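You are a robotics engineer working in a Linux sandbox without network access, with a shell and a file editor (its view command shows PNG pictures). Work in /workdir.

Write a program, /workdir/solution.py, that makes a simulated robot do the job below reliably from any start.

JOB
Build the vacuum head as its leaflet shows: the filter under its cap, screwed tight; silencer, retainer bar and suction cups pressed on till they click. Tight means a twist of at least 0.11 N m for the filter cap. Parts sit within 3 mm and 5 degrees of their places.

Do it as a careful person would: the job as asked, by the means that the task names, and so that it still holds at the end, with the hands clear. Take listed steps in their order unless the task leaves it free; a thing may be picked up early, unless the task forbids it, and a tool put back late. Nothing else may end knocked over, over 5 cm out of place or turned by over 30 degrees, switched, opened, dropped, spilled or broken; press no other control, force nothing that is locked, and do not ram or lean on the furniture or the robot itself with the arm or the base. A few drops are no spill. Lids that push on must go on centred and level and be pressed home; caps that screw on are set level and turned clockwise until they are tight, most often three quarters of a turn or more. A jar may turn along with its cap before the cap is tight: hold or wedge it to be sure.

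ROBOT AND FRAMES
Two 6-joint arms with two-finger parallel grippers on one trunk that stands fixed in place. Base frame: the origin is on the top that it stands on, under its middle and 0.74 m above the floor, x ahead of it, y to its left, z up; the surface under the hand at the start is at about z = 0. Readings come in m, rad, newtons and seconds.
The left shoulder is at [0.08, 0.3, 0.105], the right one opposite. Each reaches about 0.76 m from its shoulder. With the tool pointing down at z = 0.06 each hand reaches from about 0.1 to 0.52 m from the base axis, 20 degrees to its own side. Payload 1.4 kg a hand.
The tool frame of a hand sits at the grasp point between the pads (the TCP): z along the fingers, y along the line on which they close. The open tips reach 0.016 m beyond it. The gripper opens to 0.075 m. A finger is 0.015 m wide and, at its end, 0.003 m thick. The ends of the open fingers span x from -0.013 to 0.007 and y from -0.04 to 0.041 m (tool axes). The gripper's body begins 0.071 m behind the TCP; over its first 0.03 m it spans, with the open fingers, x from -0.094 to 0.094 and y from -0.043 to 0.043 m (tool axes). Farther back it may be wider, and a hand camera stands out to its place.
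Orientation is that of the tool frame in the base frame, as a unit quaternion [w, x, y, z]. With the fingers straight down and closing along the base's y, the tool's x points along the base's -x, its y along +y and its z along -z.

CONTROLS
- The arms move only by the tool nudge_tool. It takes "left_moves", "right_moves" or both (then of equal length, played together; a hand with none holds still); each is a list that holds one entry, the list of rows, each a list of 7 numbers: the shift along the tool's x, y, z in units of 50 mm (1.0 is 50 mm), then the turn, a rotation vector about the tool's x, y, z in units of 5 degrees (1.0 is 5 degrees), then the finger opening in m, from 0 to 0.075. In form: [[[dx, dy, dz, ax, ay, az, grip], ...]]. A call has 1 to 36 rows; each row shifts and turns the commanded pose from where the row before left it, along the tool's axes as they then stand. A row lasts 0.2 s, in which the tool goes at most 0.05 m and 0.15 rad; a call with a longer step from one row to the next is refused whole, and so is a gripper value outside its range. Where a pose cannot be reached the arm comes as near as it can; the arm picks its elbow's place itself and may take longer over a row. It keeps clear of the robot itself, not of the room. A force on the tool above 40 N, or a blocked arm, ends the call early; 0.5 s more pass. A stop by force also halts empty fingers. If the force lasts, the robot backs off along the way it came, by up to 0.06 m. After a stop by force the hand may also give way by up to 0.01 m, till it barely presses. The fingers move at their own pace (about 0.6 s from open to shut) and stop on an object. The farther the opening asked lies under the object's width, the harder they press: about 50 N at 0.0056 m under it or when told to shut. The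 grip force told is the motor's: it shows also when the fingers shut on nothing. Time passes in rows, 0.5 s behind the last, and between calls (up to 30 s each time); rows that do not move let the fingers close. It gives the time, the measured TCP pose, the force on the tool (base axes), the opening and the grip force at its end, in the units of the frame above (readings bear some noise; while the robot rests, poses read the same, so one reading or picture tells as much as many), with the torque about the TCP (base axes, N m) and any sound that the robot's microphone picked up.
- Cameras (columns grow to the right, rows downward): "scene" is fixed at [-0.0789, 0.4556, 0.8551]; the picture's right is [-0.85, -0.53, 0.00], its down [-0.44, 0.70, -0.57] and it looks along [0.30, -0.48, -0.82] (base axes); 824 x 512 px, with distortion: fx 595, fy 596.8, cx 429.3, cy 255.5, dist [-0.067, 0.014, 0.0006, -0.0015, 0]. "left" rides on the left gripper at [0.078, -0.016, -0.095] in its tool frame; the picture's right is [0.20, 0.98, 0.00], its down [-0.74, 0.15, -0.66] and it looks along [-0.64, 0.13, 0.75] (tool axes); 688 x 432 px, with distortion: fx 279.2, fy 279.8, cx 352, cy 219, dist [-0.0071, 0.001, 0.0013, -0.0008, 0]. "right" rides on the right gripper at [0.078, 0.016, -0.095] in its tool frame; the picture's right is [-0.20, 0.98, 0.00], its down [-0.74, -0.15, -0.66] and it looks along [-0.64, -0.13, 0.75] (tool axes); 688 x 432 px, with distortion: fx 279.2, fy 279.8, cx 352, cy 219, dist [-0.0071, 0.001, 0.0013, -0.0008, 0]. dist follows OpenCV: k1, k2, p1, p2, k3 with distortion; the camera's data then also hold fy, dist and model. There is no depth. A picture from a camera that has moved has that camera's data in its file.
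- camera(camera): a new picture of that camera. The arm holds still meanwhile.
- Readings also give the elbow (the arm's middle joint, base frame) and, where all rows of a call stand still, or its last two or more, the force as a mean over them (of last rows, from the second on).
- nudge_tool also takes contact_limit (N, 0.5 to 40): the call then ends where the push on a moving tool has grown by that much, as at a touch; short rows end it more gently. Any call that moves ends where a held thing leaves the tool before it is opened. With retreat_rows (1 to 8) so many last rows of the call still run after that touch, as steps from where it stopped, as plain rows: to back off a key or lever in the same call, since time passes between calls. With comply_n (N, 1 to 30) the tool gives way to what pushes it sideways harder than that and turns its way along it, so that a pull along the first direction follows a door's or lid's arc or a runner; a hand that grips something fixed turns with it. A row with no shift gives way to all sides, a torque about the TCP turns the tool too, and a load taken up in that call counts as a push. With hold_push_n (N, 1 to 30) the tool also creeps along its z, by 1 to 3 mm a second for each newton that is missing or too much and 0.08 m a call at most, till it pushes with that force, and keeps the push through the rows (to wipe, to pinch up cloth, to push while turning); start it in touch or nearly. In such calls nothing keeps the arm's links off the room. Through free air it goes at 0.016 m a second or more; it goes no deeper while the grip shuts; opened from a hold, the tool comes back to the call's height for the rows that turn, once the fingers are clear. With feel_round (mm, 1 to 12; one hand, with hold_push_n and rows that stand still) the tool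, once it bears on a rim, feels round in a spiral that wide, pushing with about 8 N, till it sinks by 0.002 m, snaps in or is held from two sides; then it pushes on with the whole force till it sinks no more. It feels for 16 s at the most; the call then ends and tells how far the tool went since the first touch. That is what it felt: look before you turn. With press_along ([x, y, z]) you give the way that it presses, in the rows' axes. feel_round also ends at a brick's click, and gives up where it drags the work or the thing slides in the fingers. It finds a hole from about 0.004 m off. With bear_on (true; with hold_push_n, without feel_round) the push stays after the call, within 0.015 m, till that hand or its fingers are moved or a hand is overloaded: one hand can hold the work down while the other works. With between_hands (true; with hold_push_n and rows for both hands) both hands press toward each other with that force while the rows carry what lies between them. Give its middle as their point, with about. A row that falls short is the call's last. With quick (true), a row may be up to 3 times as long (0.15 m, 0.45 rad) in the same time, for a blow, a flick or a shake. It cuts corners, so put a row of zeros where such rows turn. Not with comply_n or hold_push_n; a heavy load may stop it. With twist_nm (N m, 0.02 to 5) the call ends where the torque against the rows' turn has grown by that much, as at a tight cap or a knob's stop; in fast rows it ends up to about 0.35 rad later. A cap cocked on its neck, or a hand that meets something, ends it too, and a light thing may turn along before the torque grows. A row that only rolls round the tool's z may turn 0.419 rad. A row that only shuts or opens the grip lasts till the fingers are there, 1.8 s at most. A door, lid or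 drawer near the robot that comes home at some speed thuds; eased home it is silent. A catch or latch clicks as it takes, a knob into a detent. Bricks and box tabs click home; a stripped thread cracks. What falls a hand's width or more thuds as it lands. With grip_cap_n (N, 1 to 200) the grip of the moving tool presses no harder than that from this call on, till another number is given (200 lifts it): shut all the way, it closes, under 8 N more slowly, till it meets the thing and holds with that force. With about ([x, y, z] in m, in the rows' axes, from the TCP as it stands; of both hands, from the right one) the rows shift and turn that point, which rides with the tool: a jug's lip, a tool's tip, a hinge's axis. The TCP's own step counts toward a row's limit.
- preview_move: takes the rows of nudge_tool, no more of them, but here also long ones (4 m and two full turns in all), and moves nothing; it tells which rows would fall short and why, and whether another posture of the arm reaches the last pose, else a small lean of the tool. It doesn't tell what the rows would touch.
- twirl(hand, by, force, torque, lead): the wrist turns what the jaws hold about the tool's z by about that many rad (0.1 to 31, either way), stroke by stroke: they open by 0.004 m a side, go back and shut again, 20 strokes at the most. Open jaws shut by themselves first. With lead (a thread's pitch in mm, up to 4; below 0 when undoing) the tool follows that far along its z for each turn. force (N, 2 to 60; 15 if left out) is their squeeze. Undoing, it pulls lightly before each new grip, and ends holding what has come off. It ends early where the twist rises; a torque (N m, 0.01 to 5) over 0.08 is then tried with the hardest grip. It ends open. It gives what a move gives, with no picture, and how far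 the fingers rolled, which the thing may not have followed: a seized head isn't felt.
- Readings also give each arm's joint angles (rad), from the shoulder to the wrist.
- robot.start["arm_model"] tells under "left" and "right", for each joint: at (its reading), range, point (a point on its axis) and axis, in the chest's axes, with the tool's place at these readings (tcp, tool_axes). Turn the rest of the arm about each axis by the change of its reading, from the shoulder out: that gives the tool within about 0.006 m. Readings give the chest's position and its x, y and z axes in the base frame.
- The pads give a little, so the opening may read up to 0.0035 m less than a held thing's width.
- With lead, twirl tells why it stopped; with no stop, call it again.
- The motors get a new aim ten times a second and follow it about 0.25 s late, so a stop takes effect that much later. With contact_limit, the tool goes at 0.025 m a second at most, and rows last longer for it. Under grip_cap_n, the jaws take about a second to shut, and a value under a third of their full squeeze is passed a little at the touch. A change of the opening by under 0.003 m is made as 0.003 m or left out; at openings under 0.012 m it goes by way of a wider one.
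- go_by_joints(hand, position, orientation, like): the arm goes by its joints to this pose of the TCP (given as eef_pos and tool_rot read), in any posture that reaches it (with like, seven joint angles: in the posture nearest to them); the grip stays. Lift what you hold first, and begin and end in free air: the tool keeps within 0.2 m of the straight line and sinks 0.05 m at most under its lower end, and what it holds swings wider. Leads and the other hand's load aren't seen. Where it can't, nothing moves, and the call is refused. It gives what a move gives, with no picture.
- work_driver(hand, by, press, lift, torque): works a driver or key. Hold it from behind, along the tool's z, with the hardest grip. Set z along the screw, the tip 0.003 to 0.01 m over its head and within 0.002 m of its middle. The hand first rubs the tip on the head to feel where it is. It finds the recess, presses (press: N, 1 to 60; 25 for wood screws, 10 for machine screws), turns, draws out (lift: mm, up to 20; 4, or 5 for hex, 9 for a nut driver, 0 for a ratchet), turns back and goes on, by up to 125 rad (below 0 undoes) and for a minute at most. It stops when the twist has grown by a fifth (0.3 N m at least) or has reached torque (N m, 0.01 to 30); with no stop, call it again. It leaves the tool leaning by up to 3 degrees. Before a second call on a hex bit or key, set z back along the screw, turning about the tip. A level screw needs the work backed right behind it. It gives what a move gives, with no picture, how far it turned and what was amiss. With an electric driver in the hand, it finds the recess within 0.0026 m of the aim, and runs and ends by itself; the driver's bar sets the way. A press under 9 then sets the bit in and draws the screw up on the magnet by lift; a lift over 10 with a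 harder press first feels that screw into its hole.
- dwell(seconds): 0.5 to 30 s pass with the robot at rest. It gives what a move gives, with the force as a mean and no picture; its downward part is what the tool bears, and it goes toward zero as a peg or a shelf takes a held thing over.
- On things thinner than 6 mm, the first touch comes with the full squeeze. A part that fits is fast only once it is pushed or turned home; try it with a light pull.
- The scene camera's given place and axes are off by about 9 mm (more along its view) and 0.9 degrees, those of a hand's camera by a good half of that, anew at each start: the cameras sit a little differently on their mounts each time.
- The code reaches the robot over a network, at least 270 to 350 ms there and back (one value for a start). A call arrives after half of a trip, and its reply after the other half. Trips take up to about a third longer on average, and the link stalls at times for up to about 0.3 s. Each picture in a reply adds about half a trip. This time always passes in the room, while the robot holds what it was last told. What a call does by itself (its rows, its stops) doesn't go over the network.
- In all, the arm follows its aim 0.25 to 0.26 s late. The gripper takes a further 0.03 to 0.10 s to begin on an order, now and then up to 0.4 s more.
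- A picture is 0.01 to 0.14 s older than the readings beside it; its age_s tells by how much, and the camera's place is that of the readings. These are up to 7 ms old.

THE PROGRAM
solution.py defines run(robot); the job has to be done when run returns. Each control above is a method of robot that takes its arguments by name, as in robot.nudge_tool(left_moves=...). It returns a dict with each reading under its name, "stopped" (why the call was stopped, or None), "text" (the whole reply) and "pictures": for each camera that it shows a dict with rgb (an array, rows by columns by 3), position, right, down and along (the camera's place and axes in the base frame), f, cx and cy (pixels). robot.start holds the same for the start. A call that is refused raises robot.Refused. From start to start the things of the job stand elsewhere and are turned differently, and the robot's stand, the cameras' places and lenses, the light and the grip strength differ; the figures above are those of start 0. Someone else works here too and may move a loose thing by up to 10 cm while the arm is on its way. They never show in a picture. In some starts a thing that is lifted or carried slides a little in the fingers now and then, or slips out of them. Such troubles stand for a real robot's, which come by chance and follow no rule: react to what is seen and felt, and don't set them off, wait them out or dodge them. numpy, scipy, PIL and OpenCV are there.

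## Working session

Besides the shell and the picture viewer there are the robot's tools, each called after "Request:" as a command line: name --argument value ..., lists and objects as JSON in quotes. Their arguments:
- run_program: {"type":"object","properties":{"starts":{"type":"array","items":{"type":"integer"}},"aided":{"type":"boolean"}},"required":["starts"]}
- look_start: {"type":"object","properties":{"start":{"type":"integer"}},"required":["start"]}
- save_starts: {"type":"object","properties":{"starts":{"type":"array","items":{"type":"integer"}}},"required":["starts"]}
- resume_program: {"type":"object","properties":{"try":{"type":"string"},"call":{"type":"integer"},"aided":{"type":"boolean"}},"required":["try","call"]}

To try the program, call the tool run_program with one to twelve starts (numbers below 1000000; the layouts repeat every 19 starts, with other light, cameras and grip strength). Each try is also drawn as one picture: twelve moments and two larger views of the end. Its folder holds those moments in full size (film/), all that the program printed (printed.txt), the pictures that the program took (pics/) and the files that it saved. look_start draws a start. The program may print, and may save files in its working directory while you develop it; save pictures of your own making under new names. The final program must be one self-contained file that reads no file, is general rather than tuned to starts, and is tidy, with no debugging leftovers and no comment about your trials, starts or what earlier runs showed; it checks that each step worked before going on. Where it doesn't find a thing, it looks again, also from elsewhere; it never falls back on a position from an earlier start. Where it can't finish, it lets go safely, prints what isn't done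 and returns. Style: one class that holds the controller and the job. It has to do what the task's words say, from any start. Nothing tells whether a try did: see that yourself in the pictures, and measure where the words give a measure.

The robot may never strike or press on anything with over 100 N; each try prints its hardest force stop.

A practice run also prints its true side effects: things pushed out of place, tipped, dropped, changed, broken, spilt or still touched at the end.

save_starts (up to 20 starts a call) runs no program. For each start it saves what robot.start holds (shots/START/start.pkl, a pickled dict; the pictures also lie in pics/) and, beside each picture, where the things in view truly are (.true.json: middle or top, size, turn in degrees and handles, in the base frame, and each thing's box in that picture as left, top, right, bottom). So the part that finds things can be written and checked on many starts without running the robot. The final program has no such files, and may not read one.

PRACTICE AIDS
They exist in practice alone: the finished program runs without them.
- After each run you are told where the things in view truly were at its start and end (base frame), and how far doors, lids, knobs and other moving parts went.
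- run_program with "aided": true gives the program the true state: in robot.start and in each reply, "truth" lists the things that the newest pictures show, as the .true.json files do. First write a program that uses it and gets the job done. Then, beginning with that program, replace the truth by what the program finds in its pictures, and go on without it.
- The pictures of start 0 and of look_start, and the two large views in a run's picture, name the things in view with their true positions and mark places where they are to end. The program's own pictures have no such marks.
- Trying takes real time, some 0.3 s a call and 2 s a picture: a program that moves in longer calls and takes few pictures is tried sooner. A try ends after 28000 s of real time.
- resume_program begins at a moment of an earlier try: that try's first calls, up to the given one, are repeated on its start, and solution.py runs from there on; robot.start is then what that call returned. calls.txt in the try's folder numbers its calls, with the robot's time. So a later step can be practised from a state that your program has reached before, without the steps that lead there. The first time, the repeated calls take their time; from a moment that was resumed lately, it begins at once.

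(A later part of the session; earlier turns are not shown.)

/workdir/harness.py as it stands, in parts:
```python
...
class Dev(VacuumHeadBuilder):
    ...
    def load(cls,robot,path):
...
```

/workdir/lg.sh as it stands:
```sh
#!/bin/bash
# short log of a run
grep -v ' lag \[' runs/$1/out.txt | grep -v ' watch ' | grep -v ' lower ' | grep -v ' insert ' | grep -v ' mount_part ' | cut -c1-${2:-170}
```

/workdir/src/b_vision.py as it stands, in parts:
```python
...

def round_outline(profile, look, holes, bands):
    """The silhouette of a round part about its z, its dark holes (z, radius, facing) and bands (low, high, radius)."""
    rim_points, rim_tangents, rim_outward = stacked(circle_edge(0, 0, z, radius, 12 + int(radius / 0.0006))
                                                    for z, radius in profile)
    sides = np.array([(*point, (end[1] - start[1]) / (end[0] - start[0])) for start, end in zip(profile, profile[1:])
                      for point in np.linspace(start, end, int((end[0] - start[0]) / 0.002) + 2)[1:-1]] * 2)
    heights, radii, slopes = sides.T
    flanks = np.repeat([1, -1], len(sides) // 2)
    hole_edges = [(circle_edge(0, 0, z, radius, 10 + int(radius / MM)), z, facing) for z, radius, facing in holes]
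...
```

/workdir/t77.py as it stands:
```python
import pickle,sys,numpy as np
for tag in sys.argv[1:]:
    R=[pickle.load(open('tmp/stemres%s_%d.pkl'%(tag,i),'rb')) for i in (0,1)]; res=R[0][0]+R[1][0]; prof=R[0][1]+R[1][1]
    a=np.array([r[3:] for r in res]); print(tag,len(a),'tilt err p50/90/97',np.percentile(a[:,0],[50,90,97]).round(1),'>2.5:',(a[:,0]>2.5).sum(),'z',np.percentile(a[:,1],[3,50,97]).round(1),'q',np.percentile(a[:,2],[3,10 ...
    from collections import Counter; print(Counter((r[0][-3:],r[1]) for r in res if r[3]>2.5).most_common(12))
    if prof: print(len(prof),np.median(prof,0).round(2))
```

```bash
cd /workdir && export OMP_NUM_THREADS=1 OPENBLAS_NUM_THREADS=1 && sed -i 's/def round_outline(profile, look, holes, bands):/def round_outline(profile, look, holes=(), bands=()):/' src/b_vision.py && python3 build.py && (python3 t76.py 0 2 b & python3 t76.py 1 2 b; wait); python3 t77.py a b | grep -v "^ \|^7"
```

```text
a 849 tilt err p50/90/97 [0.6 1.5 3.9] >2.5: 47 z [-0.4  0.5  1.7] q [0.63 0.69 0.78]
[(('247', 3), 13), (('252', 3), 13), (('265', 5), 11), (('254', 6), 5), (('237', 3), 2), (('230', 6), 1), (('262', 3), 1), (('241', 6), 1)]
b 849 tilt err p50/90/97 [0.4 1.2 3.6] >2.5: 32 z [-0.3  0.4  1. ] q [0.67 0.74 0.82]
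[(('247', 3), 13), (('265', 5), 10), (('252', 3), 5), (('250', 5), 2), (('237', 3), 1), (('241', 6), 1)]
89 [0.98 1.   1.05 1.1  1.14 1.14 1.16 1.16 1.15 1.14 1.13 1.09 1.01 0.84
```

```bash
cd /workdir && export OMP_NUM_THREADS=1 OPENBLAS_NUM_THREADS=1 && bash lg.sh 039_start247 150 | sed -n '/step 3 /,/step 4 /p' | head -24; bash lg.sh 039_start265 150 | sed -n '/step 5 /,/step 6 /p' | head -50; python3 -c "
import pickle
print([c for c in pickle.load(open('tmp/stemcases.pkl','rb')) if c[:2] in (('039_start247',3),('039_start265',5))])"
```

```text
=== step 3 stem call 352
  #352 t661 cpu69 pick stem left T[-1  0 39] 0.0120 0.0120
    take left True w 10.9 of 12.0 N 29.8 err [-0.3  0.2  0.1] tilt 2 h 39 q1.00/61
    held 2 [True, True] d [ 1.6  0.2 -0.5] ang 5.5 q0.17/119 at [-40.1 -30.5 104.1] true [-40.  -30.4 104. ] tilt 2
    lined 2 [True, True] q0.18/124 miss [ 0.2 -0.  -0. ] at [-41.8 -31.1  95.4] true [-42.9 -31.7  95. ] tilt 8
      -> 0.0147
    lined 3 [True, True] q0.84/86 miss [ 0.1 -0.1  0.2] at [-42.2 -30.5  95.6] true [-42.  -30.6  95. ] tilt 1
      -> -0.0005
  seat offset 0.0003 tilt 0.3 [True, True] q ['q0.86/129', 'q0.85/129', 'q0.69/131'] true [-41.9 -31.6  76. ] tilt 0
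=== step 4 stem call 400
=== step 5 stem call 463
  #463 t849 cpu98 pick stem left T[ 0 -1 39] 0.0120 0.0120
    take left True w 10.7 of 12.0 N 28.9 err [-0.1  0.2 -0.1] tilt 3 h 39 q0.99/68
    held 2 [True, True] d [ 1.4 -0.2 -1.4] ang 2.4 q0.73/86 at [ 13.2 -32.1 104. ] true [ 13.1 -32.8 103. ] tilt 2
    lined 1 [True, True] q0.77/73 miss [0.1 0.1 1.9] at [ 13.7 -31.4  97.3] true [ 13.2 -31.8  96. ] tilt 5
      -> 0.0157
    lined 1 [True, True] q0.74/73 miss [-0.  -0.4  0.9] at [ 14.4 -31.1  96.4] true [ 14.3 -31.   95. ] tilt 5
      -> 0.0156
    held 2 [True, True] d [-1.   0.2  1.1] ang 0.5 q0.73/74 at [ 14.  -28.7  94.8] true [ 13.5 -29.9  94. ] tilt 5
    held 2 [True, True] d [-6.7  0.3  0.1] ang 18.8 q0.45/73 at [ 13.  -23.9  95.8] true [ 13.3 -30.9  95. ] tilt 5
    SETBACK it has shifted in the fingers
  SETBACK it has shifted in the fingers
    #503 no travel right T[ 220 -420  170]
      #506 no travel right T[-24 157 113]
    #510 anchor right True q0.88/208 [ 0.6  1.4 -2.6]
    held 2 [True, True] d [ 7.9 -0.1  0.1] ang 14.8 q0.95/93 at [ 13.9 -40.2 101.2] true [ 13.4 -38.9 100. ] tilt 13
    SETBACK it has shifted in the fingers
  SETBACK it has shifted in the fingers
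    held 2 [True, True] d [-1.9  0.2  0.6] ang 3.3 q0.71/66 at [ 13.8 -30.  103.2] true [ 14.3 -31.  103. ] tilt 1
    held 2 [True, True] d [ 1.  -0.3 -1.3] ang 0.8 q0.76/68 at [ 14.6 -32.3  96.3] true [ 14.2 -32.   95. ] tilt 4
    lined 4 [True, True] q0.78/64 miss [-0.1 -0.6 -0.5] at [ 14.1 -30.3  94.9] true [ 14.3 -31.   94. ] tilt 5
      -> 0.0152
    held 2 [True, True] d [-0.9  0.2  1. ] ang 0.6 q0.77/64 at [ 12.8 -31.1  94.4] true [ 13.2 -31.8  94. ] tilt 5
    held 2 [True, True] d [ 1.1 -0.1 -1.2] ang 0.8 q0.75/69 at [ 15.9 -31.3  97.2] true [ 15.3 -31.1  95. ] tilt 5
    lined 5 [True, True] q0.77/69 miss [-0.2 -0.3 -1.5] at [ 14.7 -31.1  93.9] true [ 14.2 -32.   93. ] tilt 6
      -> 0.0156
    held 2 [True, True] d [-1.5  0.1  1.8] ang 0.7 q0.76/67 at [ 14.3 -29.1  91.7] true [ 14.3 -31.   92. ] tilt 5
    held 2 [True, True] d [ 1.5 -0.2 -1.9] ang 0.6 q0.75/71 at [ 14.6 -31.8  98.1] true [ 14.2 -32.   97. ] tilt 5
    lined 3 [True, True] q0.73/66 miss [-0.4  0.2 -0.6] at [ 14.5 -30.2  94.9] true [ 14.2 -32.   95. ] tilt 5
      -> 0.0137
    held 2 [True, True] d [ 1.2  0.  -1.5] ang 0.6 q0.79/67 at [ 14.3 -31.3  96.9] true [ 14.2 -32.   95. ] tilt 5
    lined 4 [True, True] q0.72/61 miss [-0.5 -0.5 -1.4] at [ 13.7 -31.4  94. ] true [ 13.2 -31.8  93. ] tilt 5
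      -> 0.0156
    held 2 [True, True] d [ 3.4 -0.3 -4.4] ang 2.0 q0.86/58 at [ 14.1 -34.2  97.2] true [ 13.2 -31.8  91. ] tilt 5
    lined 3 [True, True] q0.88/51 miss [ 0.7 -0.1  0.2] at [ 14.9 -30.7  95.7] true [ 14.7 -28.   90. ] tilt 7
      -> 0.0083
    lined 5 [True, True] q0.77/61 miss [-1.1  0.5 -1.5] at [ 13.9 -30.6  93.9] true [ 13.7 -27.9  88. ] tilt 7
      -> 0.0071
    held 2 [True, True] d [-0.5 -0.   1.6] ang 2.2 q0.73/63 at [ 13.8 -30.7  90.4] true [ 13.7 -27.9  86. ] tilt 6
    held 2 [True, True] d [ 0.3 -0.1 -1.5] ang 2.9 q0.89/55 at [ 13.5 -32.9  98.1] true [ 12.5 -29.7  92. ] tilt 4
    lined 2 [True, True] q0.91/58 miss [ 0.1 -0.1  1.6] at [ 14.2 -32.7  97.1] true [ 13.5 -29.9  91. ] tilt 7
      -> 0.0201
    SETBACK it has shifted in the fingers
  SETBACK it has shifted in the fingers
#634 t1084 cpu123 set_down stem
  #639 !! [] stopped in row 10 (left hand): the force on the tool changed by as much as was asked; the commanded pose now lies on the row's line, as f
  #641 t1105 cpu125 survey
    #699 no travel right T[ 289 -290  168]
    #699 no travel right T[ 289 -290  153]
    #699 no travel right T[ 289 -290  138]
[('039_start247', 3, 368), ('039_start247', 3, 371), ('039_start247', 3, 374), ('039_start247', 3, 379), ('039_start247', 3, 382), ('039_start265', 5, 479), ('039_start265', 5, 482), ('039_start265', 5, 488), ('039_start265', 5, 491), ('039_start265', 5, 496)]
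```

```bash
cd /workdir && export OMP_NUM_THREADS=1 OPENBLAS_NUM_THREADS=1 && python3 t72.py 039_start265 5 479 482; cp tmp/m.png tmp/m2.png; python3 t72.py 039_start247 3 368 371; python3 -c "
import cv2,numpy as np
cv2.imwrite('tmp/m.png',np.vstack([cv2.imread('tmp/m.png'),cv2.imread('tmp/m2.png')])[:, :])"
```

```text
479 true tilt 2
  from -6 -> tilt [-0.  -2.6 -0. ] q0.72/108 mid err [-0.  -0.7  0.9] sigma 0.5
  from 0 -> tilt [-0.1  1.8  0. ] q0.85/114 mid err [-0.   0.2  0.1] sigma 0.4
  from 6 -> tilt [-0.1  1.9  0. ] q0.88/114 mid err [0.  0.2 0.1] sigma 0.4
482 true tilt 5
  from -6 -> tilt [ 0.2 -0.4  0. ] q0.68/94 mid err [-0.3 -0.7  1. ] sigma 0.4
  from 0 -> tilt [ 0.1 -0.2  0. ] q0.69/94 mid err [-0.3 -0.7  0.9] sigma 0.4
  from 6 -> tilt [ 0.1  4.1 -0. ] q0.79/102 mid err [-0.3  0.3  0.2] sigma 0.5
368 true tilt 2
  from -6 -> tilt [ 0.1 -5.9  0. ] q0.62/95 mid err [ 0.9 -0.   0.3] sigma 0.5
  from 0 -> tilt [-0.1 -3.2  0. ] q0.67/97 mid err [1.4 0.8 0.2] sigma 0.5
  from 6 -> tilt [-0.   1.4 -0. ] q0.82/106 mid err [ 0.4 -0.   0.6] sigma 0.4
371 true tilt 7
  from -6 -> tilt [ 0.2 -1.3  0. ] q0.55/99 mid err [ 0.  -0.   0.1] sigma 0.5
  from 0 -> tilt [0.2 1.6 0. ] q0.61/104 mid err [0.8 0.6 0.2] sigma 0.5
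  from 6 -> tilt [0.1 6.7 0. ] q0.78/112 mid err [-0.4  0.2  0.1] sigma 0.4
```

View /workdir/tmp/m.png

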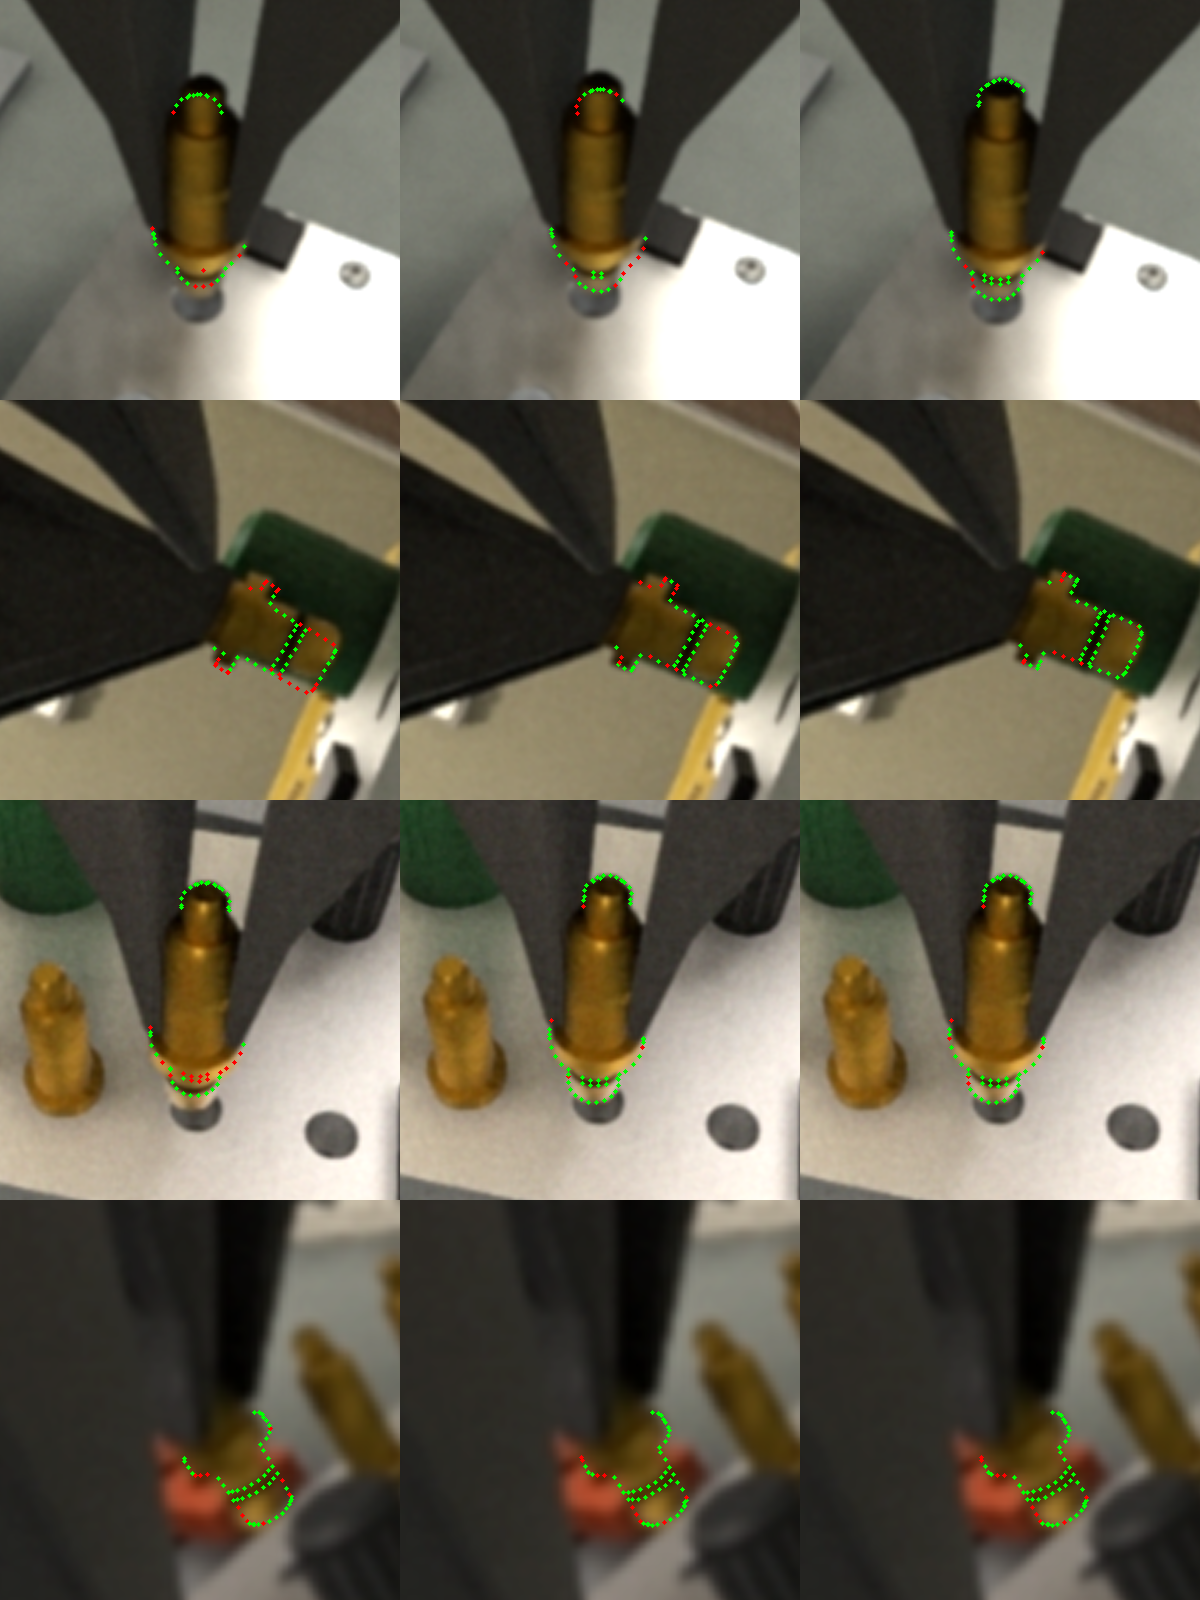

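```bash
cd /workdir && ls && wc -l src/*.py vh.py
```

```text
__pycache__
ba.py
build.py
dev.py
ed.py
exp.py
harness.py
kin.py
lg.sh
mont.py
pics
runs
shots
solution.py
src
start0
survey.txt
sv.py
t1.py
t10.py
t11.py
t12.py
t13.py
t14.py
t15.py
t16.py
t17.py
t18.py
t19.py
t2.py
t20.py
t21.py
t22.py
t23.py
t24.py
t25.py
t26.py
t27.py
t28.py
t3.py
t30.py
t31.py
t32.py
t33.py
t34.py
t35.py
t36.py
t37.py
t38.py
t39.py
t4.py
t40.py
t41.py
t42.py
t43.py
t44.py
t45.py
t46.py
t47.py
t48.py
t49.py
t5.py
t50.py
t51.py
t52.py
t53.py
t54.py
t55.py
t56.py
t57.py
t58.py
t59.py
t6.py
t60.py
t61.py
t62.py
t63.py
t64.py
t65.py
t66.py
t67.py
t68.py
t69.py
t7.py
t70.py
t71.py
t72.py
t73.py
t74.py
t75.py
t76.py
t77.py
t8.py
t9.py
tmp
tr.py
v.py
vh.py
vis0.py
   203 src/a_geom.py
   246 src/b_vision.py
   105 src/c_hand.py
    85 src/d_body.py
   139 src/e_parts.py
   203 src/f_find.py
   405 src/m_ctrl.py
    66 src/n_survey.py
    61 src/o_map.py
   114 src/p_plan.py
   105 src/q_align.py
   136 src/r_carry.py
   217 src/s_job.py
  2085 vh.py
  4170 total
```

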